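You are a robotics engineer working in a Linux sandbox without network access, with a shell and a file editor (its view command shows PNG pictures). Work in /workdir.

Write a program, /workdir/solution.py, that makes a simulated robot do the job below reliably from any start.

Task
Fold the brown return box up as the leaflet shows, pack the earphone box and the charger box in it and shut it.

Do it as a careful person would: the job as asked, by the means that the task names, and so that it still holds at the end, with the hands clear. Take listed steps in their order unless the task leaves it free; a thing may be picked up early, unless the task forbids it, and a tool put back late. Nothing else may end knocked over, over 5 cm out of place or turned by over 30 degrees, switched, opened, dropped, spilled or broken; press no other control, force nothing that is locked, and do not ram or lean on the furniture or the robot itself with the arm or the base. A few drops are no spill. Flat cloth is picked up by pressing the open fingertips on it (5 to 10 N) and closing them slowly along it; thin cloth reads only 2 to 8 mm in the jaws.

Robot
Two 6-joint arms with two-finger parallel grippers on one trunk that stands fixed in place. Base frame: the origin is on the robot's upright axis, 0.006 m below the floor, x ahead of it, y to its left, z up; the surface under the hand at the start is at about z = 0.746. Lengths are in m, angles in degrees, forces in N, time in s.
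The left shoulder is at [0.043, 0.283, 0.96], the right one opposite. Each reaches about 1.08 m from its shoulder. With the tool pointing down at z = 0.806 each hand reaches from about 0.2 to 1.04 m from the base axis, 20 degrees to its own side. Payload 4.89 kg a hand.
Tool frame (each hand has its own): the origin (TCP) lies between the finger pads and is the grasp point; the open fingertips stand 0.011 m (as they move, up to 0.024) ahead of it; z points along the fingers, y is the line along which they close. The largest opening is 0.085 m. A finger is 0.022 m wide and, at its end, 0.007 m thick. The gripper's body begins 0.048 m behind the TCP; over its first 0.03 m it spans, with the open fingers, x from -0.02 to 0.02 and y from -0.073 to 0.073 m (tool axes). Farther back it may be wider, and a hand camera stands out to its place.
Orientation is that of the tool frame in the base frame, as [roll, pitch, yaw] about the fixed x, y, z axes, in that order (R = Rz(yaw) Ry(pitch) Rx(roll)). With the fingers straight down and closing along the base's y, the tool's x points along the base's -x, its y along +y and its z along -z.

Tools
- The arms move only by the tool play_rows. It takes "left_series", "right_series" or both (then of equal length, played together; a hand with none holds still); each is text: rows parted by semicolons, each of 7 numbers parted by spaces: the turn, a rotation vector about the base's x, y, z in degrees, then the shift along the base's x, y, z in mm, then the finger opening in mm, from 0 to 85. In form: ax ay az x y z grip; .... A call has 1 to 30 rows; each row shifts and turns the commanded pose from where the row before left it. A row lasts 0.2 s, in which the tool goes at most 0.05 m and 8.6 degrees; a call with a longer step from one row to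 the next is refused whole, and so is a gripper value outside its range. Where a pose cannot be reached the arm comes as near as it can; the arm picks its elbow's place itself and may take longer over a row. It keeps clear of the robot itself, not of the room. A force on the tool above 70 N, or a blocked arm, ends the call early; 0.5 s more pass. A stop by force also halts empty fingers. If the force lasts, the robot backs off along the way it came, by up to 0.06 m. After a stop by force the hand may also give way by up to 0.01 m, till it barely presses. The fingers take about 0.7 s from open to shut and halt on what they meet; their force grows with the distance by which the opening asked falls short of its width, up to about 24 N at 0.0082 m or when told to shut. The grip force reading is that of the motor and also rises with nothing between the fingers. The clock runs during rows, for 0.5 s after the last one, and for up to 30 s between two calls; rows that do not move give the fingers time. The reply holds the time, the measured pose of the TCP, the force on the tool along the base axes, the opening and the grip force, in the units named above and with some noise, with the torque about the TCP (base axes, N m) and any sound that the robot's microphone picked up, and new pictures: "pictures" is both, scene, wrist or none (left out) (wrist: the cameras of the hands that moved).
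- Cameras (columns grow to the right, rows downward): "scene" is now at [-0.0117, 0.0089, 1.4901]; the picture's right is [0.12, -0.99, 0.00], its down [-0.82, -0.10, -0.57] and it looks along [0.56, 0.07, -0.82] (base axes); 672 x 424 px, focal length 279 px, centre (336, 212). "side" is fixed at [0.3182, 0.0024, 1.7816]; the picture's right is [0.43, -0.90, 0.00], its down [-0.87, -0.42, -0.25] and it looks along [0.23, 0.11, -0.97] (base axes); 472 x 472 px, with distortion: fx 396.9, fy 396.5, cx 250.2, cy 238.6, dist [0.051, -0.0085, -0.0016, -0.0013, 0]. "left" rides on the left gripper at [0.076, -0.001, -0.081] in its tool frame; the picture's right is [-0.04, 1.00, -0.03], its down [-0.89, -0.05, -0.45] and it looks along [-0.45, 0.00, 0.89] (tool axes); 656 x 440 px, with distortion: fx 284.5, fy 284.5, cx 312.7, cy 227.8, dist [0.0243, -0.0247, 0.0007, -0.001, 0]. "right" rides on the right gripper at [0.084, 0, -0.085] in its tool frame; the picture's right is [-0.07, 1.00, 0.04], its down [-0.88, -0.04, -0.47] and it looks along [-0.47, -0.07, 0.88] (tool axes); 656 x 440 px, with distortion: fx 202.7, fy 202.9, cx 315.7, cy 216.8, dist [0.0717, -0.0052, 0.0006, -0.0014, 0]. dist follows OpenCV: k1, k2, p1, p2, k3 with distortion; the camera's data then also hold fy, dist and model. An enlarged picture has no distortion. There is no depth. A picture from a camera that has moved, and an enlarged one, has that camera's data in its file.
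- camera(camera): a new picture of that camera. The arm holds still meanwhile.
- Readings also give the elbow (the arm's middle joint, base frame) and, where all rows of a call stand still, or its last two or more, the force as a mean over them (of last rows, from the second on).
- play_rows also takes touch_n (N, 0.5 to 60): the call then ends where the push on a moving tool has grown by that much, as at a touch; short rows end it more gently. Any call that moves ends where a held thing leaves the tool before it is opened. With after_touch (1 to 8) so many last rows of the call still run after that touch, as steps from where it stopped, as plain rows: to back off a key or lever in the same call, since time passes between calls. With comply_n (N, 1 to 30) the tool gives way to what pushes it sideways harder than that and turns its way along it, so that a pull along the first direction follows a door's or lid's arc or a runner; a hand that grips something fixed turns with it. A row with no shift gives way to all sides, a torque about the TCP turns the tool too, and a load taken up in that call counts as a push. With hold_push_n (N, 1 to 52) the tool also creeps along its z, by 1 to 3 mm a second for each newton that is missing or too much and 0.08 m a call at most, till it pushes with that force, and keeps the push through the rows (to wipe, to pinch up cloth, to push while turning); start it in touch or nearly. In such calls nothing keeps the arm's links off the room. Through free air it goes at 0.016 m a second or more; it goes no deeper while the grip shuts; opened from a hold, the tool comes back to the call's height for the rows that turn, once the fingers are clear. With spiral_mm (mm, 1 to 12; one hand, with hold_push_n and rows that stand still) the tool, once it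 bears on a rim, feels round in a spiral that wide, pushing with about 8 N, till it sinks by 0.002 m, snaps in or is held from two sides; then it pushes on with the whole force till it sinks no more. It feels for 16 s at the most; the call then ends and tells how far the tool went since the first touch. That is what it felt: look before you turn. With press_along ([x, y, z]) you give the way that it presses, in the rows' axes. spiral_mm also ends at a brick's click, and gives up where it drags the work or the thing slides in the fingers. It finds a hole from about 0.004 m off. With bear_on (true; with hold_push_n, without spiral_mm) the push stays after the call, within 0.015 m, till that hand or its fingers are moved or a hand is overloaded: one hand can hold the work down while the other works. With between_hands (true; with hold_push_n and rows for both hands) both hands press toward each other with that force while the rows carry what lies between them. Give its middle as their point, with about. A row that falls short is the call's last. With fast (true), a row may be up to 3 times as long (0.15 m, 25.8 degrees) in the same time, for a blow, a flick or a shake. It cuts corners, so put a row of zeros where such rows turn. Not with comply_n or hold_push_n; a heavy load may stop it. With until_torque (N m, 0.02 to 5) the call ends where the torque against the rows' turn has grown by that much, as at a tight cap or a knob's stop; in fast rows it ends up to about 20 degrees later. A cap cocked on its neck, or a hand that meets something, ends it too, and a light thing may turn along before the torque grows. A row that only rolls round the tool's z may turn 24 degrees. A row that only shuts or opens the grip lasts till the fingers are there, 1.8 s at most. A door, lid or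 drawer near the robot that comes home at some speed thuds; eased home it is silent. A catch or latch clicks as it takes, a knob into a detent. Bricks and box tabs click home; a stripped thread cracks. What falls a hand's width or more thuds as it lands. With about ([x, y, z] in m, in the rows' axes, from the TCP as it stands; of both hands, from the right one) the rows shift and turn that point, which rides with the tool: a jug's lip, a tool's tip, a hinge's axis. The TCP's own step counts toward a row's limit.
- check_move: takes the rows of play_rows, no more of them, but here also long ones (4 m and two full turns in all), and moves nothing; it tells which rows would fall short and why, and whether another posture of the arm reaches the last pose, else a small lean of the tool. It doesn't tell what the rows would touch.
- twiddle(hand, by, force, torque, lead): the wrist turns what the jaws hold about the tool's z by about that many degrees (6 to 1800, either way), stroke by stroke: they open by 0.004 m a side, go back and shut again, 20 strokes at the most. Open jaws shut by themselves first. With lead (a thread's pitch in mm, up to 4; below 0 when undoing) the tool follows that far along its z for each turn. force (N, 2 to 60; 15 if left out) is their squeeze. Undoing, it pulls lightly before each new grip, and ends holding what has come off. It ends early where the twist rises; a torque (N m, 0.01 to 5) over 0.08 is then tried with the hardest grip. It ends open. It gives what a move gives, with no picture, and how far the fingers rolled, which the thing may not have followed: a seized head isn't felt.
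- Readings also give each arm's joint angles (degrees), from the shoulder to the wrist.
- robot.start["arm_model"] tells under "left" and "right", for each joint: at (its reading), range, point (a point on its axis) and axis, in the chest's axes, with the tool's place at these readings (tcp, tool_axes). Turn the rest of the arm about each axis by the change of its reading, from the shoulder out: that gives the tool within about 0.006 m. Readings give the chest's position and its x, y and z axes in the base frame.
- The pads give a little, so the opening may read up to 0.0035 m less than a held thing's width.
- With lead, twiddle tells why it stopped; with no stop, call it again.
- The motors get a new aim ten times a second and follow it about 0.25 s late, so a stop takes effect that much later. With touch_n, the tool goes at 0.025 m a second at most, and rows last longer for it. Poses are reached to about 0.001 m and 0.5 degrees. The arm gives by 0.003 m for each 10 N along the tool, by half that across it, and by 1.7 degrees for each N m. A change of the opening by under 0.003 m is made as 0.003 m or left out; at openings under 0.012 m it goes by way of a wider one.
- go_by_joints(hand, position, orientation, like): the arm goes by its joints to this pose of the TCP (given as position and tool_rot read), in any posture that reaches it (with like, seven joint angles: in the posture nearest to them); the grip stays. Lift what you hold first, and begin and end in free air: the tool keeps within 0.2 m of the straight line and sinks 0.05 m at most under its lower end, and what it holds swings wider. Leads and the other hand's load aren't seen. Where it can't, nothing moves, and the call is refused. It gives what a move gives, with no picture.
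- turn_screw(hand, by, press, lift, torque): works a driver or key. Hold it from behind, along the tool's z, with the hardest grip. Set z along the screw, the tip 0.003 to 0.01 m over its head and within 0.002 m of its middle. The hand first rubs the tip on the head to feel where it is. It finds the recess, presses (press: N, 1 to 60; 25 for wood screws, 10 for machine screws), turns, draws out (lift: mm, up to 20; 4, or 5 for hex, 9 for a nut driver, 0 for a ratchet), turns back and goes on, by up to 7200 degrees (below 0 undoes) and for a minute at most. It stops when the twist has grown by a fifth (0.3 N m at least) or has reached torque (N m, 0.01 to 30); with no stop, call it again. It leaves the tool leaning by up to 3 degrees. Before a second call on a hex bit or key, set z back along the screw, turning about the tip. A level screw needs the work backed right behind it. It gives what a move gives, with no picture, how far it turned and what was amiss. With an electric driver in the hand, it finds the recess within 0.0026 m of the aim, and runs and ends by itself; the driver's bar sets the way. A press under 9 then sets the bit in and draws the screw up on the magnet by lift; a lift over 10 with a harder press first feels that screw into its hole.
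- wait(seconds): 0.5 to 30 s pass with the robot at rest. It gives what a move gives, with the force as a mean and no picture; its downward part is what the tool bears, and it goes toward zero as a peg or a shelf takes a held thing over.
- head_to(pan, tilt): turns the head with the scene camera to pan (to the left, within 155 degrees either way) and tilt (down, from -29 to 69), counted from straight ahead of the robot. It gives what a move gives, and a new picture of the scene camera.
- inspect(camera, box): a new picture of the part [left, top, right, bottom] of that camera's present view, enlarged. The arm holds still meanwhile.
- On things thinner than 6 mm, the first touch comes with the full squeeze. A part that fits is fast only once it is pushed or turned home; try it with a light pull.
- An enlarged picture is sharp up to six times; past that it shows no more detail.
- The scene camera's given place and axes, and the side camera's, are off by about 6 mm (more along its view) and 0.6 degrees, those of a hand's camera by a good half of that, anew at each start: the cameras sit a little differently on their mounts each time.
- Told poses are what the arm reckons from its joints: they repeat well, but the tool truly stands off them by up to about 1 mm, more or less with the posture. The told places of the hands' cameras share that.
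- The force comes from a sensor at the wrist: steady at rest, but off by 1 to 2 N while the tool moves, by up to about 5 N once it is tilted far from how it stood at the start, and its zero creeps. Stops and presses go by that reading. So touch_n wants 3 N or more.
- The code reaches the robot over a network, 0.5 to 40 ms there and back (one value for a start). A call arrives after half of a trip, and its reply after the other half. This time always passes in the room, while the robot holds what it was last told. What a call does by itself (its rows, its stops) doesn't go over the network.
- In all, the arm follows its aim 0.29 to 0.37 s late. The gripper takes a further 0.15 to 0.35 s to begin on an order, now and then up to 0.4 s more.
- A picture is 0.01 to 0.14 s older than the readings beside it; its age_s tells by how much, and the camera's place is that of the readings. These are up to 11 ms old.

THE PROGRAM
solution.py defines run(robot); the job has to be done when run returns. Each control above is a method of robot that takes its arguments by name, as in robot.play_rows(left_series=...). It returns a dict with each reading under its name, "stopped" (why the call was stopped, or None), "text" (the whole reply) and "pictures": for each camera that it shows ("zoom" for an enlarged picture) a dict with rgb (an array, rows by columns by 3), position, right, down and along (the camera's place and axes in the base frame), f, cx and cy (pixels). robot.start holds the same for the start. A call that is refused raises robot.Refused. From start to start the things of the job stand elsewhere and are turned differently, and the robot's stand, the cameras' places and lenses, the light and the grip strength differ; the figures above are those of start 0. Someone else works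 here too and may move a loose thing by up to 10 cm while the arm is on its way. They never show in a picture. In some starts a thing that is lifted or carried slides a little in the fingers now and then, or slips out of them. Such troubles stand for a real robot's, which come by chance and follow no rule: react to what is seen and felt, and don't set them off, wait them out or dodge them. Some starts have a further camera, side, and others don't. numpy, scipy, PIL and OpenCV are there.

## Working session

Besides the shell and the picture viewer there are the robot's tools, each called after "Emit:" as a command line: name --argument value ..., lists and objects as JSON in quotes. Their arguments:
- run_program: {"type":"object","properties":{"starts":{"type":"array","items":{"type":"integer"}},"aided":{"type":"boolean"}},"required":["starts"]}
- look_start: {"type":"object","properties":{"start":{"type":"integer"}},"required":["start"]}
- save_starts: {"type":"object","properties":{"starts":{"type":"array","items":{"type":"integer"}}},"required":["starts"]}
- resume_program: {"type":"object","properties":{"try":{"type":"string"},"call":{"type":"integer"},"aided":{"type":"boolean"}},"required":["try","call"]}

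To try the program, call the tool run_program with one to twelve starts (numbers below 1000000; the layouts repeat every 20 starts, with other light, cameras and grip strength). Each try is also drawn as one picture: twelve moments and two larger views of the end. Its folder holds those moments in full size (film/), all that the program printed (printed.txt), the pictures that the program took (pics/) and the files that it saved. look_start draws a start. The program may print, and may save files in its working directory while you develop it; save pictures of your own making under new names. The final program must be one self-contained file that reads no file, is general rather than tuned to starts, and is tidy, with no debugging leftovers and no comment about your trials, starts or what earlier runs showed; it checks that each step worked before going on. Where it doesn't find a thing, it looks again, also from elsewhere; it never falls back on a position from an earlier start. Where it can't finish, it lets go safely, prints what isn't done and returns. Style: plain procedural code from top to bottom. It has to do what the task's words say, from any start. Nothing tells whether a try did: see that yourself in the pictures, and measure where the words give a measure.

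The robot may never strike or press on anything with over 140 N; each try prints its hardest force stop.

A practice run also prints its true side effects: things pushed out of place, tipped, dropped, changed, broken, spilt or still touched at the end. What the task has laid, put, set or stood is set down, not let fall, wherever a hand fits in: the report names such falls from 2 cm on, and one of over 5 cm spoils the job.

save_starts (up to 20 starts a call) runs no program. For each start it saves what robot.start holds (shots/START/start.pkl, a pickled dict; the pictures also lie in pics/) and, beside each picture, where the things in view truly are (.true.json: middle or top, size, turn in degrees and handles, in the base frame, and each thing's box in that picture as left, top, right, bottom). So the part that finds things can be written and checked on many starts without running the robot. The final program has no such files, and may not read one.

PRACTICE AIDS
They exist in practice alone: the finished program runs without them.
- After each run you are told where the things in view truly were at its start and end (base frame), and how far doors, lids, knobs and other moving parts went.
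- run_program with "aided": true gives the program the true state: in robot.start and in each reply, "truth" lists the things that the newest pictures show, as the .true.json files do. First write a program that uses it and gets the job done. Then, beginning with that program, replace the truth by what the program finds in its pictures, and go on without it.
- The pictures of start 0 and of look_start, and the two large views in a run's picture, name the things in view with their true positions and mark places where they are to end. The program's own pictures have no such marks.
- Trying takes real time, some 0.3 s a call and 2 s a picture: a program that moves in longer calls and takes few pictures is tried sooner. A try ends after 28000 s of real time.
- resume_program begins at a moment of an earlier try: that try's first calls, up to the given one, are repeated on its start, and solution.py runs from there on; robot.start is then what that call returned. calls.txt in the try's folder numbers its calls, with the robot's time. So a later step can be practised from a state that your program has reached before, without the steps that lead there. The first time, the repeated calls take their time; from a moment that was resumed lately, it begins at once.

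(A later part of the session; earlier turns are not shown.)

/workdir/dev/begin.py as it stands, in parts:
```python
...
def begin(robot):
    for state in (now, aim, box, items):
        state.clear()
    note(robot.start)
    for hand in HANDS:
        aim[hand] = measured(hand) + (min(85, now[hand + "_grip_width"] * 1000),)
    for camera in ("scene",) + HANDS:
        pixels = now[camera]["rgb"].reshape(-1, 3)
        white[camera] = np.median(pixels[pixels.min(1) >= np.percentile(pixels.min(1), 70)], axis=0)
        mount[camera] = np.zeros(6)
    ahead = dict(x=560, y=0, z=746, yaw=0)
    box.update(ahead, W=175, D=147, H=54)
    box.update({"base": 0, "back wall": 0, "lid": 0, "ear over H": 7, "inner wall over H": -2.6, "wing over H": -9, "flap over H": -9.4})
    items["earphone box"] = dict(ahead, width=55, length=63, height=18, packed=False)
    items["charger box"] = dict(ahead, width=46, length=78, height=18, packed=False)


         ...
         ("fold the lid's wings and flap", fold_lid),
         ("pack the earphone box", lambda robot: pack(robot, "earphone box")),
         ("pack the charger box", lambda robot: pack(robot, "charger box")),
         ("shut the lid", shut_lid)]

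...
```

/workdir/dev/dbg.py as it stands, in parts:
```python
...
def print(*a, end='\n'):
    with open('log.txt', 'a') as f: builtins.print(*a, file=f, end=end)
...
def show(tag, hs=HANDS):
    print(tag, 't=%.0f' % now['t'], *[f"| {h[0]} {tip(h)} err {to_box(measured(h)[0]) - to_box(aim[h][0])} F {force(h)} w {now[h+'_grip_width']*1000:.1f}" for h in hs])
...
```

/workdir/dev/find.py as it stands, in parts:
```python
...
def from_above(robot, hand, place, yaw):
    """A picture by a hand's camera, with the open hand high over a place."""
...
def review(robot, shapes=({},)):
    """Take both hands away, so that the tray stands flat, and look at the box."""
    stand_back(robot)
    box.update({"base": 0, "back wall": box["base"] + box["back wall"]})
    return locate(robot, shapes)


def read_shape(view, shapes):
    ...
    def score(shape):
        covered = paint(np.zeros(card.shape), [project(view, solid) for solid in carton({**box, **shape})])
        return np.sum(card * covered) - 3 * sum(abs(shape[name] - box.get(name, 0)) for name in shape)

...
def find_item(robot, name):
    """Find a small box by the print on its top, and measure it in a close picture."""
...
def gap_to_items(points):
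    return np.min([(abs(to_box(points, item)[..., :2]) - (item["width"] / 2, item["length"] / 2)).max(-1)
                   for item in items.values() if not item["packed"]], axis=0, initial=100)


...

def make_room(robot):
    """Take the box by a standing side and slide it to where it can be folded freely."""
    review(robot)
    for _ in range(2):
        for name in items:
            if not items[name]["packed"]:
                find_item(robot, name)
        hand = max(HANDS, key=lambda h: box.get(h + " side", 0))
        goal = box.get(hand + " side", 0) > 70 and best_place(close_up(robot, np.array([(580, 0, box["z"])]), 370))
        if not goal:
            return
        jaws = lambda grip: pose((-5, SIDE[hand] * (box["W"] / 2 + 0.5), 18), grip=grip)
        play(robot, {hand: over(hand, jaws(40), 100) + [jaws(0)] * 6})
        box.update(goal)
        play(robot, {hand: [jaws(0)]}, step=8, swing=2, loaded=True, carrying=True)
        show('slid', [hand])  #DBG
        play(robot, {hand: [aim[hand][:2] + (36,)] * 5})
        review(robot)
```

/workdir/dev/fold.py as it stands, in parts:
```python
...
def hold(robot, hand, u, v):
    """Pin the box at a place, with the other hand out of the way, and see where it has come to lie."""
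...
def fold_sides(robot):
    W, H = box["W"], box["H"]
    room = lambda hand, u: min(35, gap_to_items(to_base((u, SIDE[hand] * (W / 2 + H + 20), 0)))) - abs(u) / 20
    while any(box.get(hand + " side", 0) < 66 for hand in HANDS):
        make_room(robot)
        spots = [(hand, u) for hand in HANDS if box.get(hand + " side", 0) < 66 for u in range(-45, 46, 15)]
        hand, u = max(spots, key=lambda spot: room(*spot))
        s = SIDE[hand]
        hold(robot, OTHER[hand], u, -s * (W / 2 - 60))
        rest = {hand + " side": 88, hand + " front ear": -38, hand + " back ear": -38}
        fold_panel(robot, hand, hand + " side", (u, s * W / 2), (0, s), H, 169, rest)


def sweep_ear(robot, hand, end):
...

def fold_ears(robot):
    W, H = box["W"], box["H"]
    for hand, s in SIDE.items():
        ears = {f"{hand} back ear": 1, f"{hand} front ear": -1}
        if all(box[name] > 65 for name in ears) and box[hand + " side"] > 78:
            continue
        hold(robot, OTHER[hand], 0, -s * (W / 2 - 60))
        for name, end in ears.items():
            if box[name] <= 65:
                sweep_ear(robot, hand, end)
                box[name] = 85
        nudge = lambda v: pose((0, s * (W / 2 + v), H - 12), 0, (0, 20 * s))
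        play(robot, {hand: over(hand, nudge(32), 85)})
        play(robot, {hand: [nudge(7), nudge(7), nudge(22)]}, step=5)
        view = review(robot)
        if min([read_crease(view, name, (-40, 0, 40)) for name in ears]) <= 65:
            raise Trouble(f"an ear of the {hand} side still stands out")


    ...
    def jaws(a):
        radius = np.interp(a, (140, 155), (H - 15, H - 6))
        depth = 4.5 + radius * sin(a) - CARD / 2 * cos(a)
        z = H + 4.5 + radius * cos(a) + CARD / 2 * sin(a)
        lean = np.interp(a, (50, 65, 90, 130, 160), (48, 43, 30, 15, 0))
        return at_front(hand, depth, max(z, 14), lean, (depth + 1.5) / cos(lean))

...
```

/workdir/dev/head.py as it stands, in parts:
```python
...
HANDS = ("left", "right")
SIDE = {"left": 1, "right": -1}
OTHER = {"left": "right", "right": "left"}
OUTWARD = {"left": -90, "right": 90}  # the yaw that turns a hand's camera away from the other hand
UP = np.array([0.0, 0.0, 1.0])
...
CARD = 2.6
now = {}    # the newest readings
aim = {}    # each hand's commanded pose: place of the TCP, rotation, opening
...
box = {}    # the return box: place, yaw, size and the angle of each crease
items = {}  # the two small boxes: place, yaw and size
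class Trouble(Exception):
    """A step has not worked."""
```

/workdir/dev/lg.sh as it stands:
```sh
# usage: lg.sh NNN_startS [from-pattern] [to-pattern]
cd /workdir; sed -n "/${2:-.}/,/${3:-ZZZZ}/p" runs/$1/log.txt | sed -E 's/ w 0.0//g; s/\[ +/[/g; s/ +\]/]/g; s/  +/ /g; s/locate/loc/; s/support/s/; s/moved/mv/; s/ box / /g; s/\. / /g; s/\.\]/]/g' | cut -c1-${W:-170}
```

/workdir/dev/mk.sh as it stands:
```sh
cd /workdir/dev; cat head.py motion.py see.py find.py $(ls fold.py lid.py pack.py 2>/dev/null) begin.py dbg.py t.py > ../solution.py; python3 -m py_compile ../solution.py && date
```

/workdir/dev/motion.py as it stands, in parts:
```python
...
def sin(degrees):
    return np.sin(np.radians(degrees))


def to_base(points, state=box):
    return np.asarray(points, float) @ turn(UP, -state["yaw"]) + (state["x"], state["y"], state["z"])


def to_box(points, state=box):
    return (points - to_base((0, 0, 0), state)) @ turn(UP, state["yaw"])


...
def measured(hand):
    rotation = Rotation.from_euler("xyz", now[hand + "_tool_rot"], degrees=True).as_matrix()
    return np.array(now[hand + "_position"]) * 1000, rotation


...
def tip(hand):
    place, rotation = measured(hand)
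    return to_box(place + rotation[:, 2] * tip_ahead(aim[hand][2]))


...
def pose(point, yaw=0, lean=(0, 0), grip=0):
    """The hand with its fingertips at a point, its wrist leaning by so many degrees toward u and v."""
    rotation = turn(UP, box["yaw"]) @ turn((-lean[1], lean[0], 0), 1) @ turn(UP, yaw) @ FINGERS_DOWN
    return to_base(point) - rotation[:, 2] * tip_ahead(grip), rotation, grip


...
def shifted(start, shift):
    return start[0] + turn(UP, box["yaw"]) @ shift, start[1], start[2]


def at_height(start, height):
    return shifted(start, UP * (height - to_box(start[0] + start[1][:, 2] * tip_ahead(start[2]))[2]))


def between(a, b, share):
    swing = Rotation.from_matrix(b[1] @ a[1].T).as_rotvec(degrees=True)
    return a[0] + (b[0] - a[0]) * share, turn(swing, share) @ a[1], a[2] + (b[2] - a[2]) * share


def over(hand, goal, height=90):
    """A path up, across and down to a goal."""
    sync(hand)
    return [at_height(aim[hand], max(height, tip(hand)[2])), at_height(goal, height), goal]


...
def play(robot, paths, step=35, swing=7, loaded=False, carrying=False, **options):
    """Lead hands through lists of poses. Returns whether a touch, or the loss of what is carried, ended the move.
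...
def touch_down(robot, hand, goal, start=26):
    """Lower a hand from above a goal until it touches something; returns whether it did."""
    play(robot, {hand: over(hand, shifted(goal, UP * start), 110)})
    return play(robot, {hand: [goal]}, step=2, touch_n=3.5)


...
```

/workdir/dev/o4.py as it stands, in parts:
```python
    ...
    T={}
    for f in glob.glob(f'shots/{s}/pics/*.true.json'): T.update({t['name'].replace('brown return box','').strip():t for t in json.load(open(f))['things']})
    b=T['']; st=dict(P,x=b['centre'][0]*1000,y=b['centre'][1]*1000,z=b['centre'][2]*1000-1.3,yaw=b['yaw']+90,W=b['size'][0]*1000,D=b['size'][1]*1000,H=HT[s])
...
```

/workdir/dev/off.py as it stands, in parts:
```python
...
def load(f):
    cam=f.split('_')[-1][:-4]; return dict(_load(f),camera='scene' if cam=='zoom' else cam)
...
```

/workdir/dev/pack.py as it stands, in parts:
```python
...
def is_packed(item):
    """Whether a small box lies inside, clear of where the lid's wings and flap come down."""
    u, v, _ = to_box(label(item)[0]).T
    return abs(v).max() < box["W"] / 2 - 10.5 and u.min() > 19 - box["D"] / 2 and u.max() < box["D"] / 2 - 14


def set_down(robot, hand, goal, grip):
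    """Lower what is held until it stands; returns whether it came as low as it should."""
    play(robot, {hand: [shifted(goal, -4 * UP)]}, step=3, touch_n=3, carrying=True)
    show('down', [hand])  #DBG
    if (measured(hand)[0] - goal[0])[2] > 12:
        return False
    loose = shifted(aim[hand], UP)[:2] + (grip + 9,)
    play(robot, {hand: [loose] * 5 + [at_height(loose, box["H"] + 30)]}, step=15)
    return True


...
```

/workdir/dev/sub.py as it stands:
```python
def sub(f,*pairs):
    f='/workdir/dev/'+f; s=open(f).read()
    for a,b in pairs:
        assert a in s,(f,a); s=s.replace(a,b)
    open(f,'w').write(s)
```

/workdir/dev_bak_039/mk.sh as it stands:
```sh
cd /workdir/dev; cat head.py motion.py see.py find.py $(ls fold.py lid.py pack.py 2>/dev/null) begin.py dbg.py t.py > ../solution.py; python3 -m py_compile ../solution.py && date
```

```bash
cd /workdir && cp -r dev dev_bak_043 && cat dev/sub.py && python3 - <<'E'
import sys; sys.path.insert(0,'dev')
from sub import sub
sub('fold.py',
('''        hold(robot, OTHER[hand], 0, -s * (W / 2 - 60))
        for name, end in ears.items():
            if box[name] <= 65:
                sweep_ear(robot, hand, end)
                box[name] = 85
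        nudge = lambda v: pose((0, s * (W / 2 + v), H - 12), 0, (0, 20 * s))
        play(robot, {hand: over(hand, nudge(32), 85)})
        play(robot, {hand: [nudge(7), nudge(7), nudge(22)]}, step=5)
        view = review(robot)
        if min(''','''        hold(robot, OTHER[hand], 0, -s * (box["W"] / 2 - 60))
        before = to_base((0, 0, 0))
        set_side(robot, hand, 4)  # the ears of a side that leans inward scrape on the flat walls
        for end in ears.values():
            sweep_ear(robot, hand, end)
        review(robot, [dict.fromkeys(ears, 85), dict.fromkeys(ears, -38)])
        if np.linalg.norm(to_box(before)) > 8:
            box.update({name: min(box[name], 60) for name in ears})
            raise Trouble("the box has slid while its ears were folded")
        set_side(robot, hand, 0)
        review(robot, [{hand + " side": 90}])
        view = from_above(robot, OTHER[hand], to_base((0, -s * 150, 0)), box["yaw"] + OUTWARD[OTHER[hand]])
        if min('''),
('''def fold_ears(robot):
    W, H = box["W"], box["H"]
''','''def set_side(robot, hand, lean):
    """Pinch a standing side, so that it takes the fingers' outward lean."""
    play(robot, {hand: over(hand, at_side(hand, 44, lean), 100) + [at_side(hand, 0, lean)] * 7 + [at_side(hand, 36, lean)] * 5})


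def fold_ears(robot):
'''),
('''        if all(box[name] > 65 for name in ears) and box[hand + " side"] > 78:''','''        if all(box[name] > 65 for name in ears):'''),
('''rest = {hand + " side": 88, hand + " front ear": -38, hand + " back ear": -38}''','''rest = {hand + " side": 92, hand + " front ear": -42, hand + " back ear": -42}'''),
('dict.fromkeys(ears, -38)','dict.fromkeys(ears, -42)'),
('''    while any(box.get(hand + " side", 0) < 66 for hand in HANDS):''','''    while any(box.get(hand + " side", 0) < 70 for hand in HANDS):'''),
('''if box.get(hand + " side", 0) < 66 for u in''','''if box.get(hand + " side", 0) < 70 for u in'''),
)
sub('find.py',
('''def make_room(robot):''','''def at_side(hand, grip, lean=0):
    """The hand with its own side wall between the jaws."""
    return pose((-5, SIDE[hand] * (box["W"] / 2 + 0.5 + 18 * sin(lean)), 18), 0, (0, SIDE[hand] * lean), grip)


def make_room(robot):'''),
('''        jaws = lambda grip: pose((-5, SIDE[hand] * (box["W"] / 2 + 0.5), 18), grip=grip)
        play(robot, {hand: over(hand, jaws(40), 100) + [jaws(0)] * 6})
''','''        play(robot, {hand: over(hand, at_side(hand, 40), 100) + [at_side(hand, 0)] * 6})
'''),
('[jaws(0)]}, step=8','[at_side(hand, 0)]}, step=8'),
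('''        return np.sum(card * covered) - 3 * sum(''','''        return np.sum(card * covered) - covered.sum() / 15000 * sum('''),
('''if not item["packed"]]''','''if not item["inside"]]'''),
('''if not items[name]["packed"]:''','''if not items[name]["inside"]:'''),
)
sub('begin.py',
('height=18, packed=False)\n    items["charger','height=18, inside=False, placed=False)\n    items["charger'),
('height=18, packed=False)','height=18, inside=False, placed=False)'),
('''         ("pack the earphone box", lambda robot: pack(robot, "earphone box")),
         ("pack the charger box", lambda robot: pack(robot, "charger box")),
''','''         ("pack the earphone box and the charger box", pack_both),
'''),
('tries=4','tries=6'))
s=open('dev/pack.py').read()
s=s[:s.index('def set_down')]+'''def set_down(robot, hand, goal):
    """Lower what is held until it stands, and let go of it if it came as low as it should; returns whether it did."""
    play(robot, {hand: [shifted(goal, -4 * UP)]}, step=3, touch_n=3, carrying=True)
    show('down', [hand])  #DBG
    if (measured(hand)[0] - goal[0])[2] > 12:
        return False
    loose = shifted(aim[hand], UP)[:2] + (goal[2] + 9,)
    play(robot, {hand: [loose] * 5 + [at_height(loose, box["H"] + 30)]}, step=15)
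    return True


def pick(robot, hand, name, across, yaw):
    """Grip a small box lightly across its width or its length, with the hand turned roughly to a yaw."""
    def take(z, grip):
        u, v, floor = to_box(to_base((0, 0, 0), items[name]))
        heading = items[name]["yaw"] + 90 * (across == "width") - box["yaw"]
        return pose((u, v, floor + z), (heading - yaw + 90) % 180 - 90 + yaw, grip=min(grip, 85))

    play(robot, {hand: over(hand, take(box["H"] + 50, 85), box["H"] + 50)})
    size = find_item(robot, name)[across]
    if touch_down(robot, hand, take(6, size + (8 if items[name]["inside"] else 22)), box["H"] + 10):
        raise Trouble(f"the fingers do not get round the {name}")
    play(robot, {hand: [take(6, size + 4)] * 3})
    for grip in (size - 2, size - 5.1):
        play(robot, {hand: [take(6, grip)] * 4})
        show('grip %.1f: %.1f N' % (grip, now[hand + '_grip_force']), [hand])  #DBG
        if now[hand + "_grip_force"] > 3:
            return take(6, grip)
    play(robot, {hand: [take(6, size + 8)] * 4})
    raise Trouble(f"the {name} is not between the fingers")


def pack(robot, name):
    """The earphone box goes in on the left, held by its ends; the charger box on the right, held by its sides."""
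    W, H = box["W"], box["H"]
    spare = W - sum(item["width"] for item in items.values())
    margin = np.clip((spare - 27) / 2, 14.5, 22)
    half = items[name]["width"] / 2
    hand = "left" if to_box(to_base((0, 0, 0), items[name]))[1] > 0 else "right"
    if name == "earphone box":
        across, yaw, v = "length", OUTWARD[hand], W / 2 - margin - half
    else:
        across, yaw, v = "width", 0, spare - margin - min(20, margin + 1) + half - W / 2
    start = pick(robot, hand, name, across, 0.6 * yaw)
    goal = pose((4, v, CARD + 6), yaw, grip=start[2])
    away = np.linalg.norm((goal[0] - start[0])[:2])
    near = between(start, goal, max(0, 1 - (W / 2 + 90) / away) * (abs(tip(hand)[0]) < box["D"] / 2 + H))
    path = [at_height(start, 22), at_height(near, 22), at_height(near, H + 24), at_height(goal, H + 24)]
    try:
        slipped = play(robot, {hand: path}, step=20, carrying=True)
    except Trouble:
        set_down(robot, hand, at_height(aim[hand], 6))
        raise
    if slipped:
        raise Trouble(f"the {name} has slipped out of the fingers")
    if not set_down(robot, hand, goal):
        play(robot, {hand: path[::-1]}, step=20, carrying=True)
        set_down(robot, hand, start)
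        raise Trouble(f"the {name} does not go down into the box")
    x, y, z = to_base((4, v, CARD))
    items[name].update(x=x, y=y, z=z, placed=True)


def pack_both(robot):
    """Go on until both small boxes have been set down inside and are seen to lie well there."""
    for _ in range(4):
        review(robot)
        for name in items:
            item = find_item(robot, name)
            inside = all(abs(to_box(to_base((0, 0, 0), item))[:2]) < (box["D"] / 2, box["W"] / 2))
            item.update(inside=inside, z=box["z"] + CARD * inside, placed=item["placed"] and is_packed(item))
        waiting = [name for name, item in items.items() if not item["placed"]]
        if not waiting:
            return
        make_room(robot)
        pack(robot, max(waiting, key=lambda name: items[name]["inside"]))
    raise Trouble("the small boxes do not lie well inside")
'''
open('dev/pack.py','w').write(s)
E
sh dev/mk.sh; W=200 sh dev/lg.sh 043_start3 "SAVED step8" | grep -v -E "^room" | sed -E 's/loc 25 [0-9./ ]+//; s/\| est.*//'
```

```text
def sub(f,*pairs):
    f='/workdir/dev/'+f; s=open(f).read()
    for a,b in pairs:
        assert a in s,(f,a); s=s.replace(a,b)
    open(f,'w').write(s)
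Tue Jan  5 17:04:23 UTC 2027
SAVED step8 t=744.4
 mv [0.2 -0.2] 0.0 => T [1.1 -0.7 -0.4] -0 0 
lifted t=754 | l [180.8 86.8 104.9] err [-0.2 0.2 0.8] F [0.8 -1 -0.5] w 2.7
 T [0.1 -0.7 1.6] -0 1 bw=34 iw=85 lbe=87 lf=65 lfe=90 llw=96 rlw=103
 mv [-0.7 0.9] 0.2 => T [0.8 -0.5 -0.4] -0 0 bw=31 
 T pinned [0.8 -0.5 0.6] 1 0 fw=90
lid t=780 | l [-72.3 29.4 59.4] err [-0.3 -0.1 -2.3] F [0.3 -0.7 18.4] | r [-11.6 -68.1 125.7] err [1.3 0 1.5] F [3.8 -0.5 2.7]
 T [-1.2 -1.5 -0.4] -0 0 l=55 lf=63
 T ready [-4.2 -2.4 -0.4] -1 0 bw=90 l=65 lf=61
 T took [-4.2 -2.4 -0.4] -1 0 lf=63
 T stop [-4.2 -2.4 -0.4] -1 0 lbe=90 lf=66
flap t=793 | l [-66 19.5 85.2] err [-1.4 -0.5 0.3] F [-2.6 -1.8 3.1] | r [93.7 19.4 34.9] err [1.3 -0.5 -0.4] F [2.5 0.7 -0.5]
 T [-0.2 -2.5 -0.4] -2 0 l=68 lf=100
in t=798 | l [-70.8 20 60.1] err [-0.8 0.1 -4.1] F [-2.8 -0.3 13.3] | r [93.3 19.4 34.9] err [0.9 -0.5 -0.4] F [1.6 0.4 -0.3]
 T [-1.2 -2.5 -0.4] -2 0 l=76 lf=97
over t=802 | l [-70.9 19.9 59.9] err [-0.9 0 -4.3] F [-1.3 -0.7 14.1] | r [-32.3 -68.9 83.4] err [-0.2 -0.7 -0.4] F [-0.2 0.9 1]
 T [-1.2 -2.5 -0.4] -2 0 l=83 lf=93
 T on lid [-1.2 -2.5 -0.4] -2 0 bw=87
down t=808 | r [-33.5 -68.6 61.2] err [-0.3 -0.5 -0.6] F [-0.3 0.7 1]
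 T [-1.2 -2.5 -0.4] -2 0 l=93 lf=87
 mv [-1.9 -1.2] -2.3 => T [0.8 -1.3 -0.4] -0 0 
 shape {'back wall': 88, 'lid': 91, 'flap': 88} [0 -1007 -4792]
 side 0.97 => T [0.7 -1 -0.4] -0 0 
 T END [0.7 -1 -0.4] -0 0 llw=96 ls=90 rbe=90 rfe=90 rlw=102 rs=90
SAVED step9 t=829.4
```

```bash
cd /workdir && python3 - <<'E'
import sys; sys.path.insert(0,'dev')
from sub import sub
sub('find.py',('0.5 + 18 * sin(lean)), 18)','0.5 + 25 * sin(lean)), 25)'))
import json,glob,cv2,numpy as np
ims=[]
for s in range(20):
    f=sorted(glob.glob(f'shots/{s}/pics/*scene.png'))[0]
    T=json.load(open(f.replace('.png','.true.json')))
    T=T if isinstance(T,list) else T.get('things',T)
    im=cv2.imread(f); b=[t for t in T if t['name']=='leaflet']
    if b:
        l,t,r,bt=map(int,b[0]['box']); ims.append(cv2.resize(im[max(t,0):bt,max(l,0):r],(300,230),interpolation=cv2.INTER_CUBIC))
print(len(ims))
while len(ims)%5: ims.append(ims[0]*0)
cv2.imwrite('tmp/leaflets.png',np.vstack([np.hstack(ims[i:i+5]) for i in range(0,len(ims),5)]))
E
sh dev/mk.sh
```

```text
10
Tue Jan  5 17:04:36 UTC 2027
```

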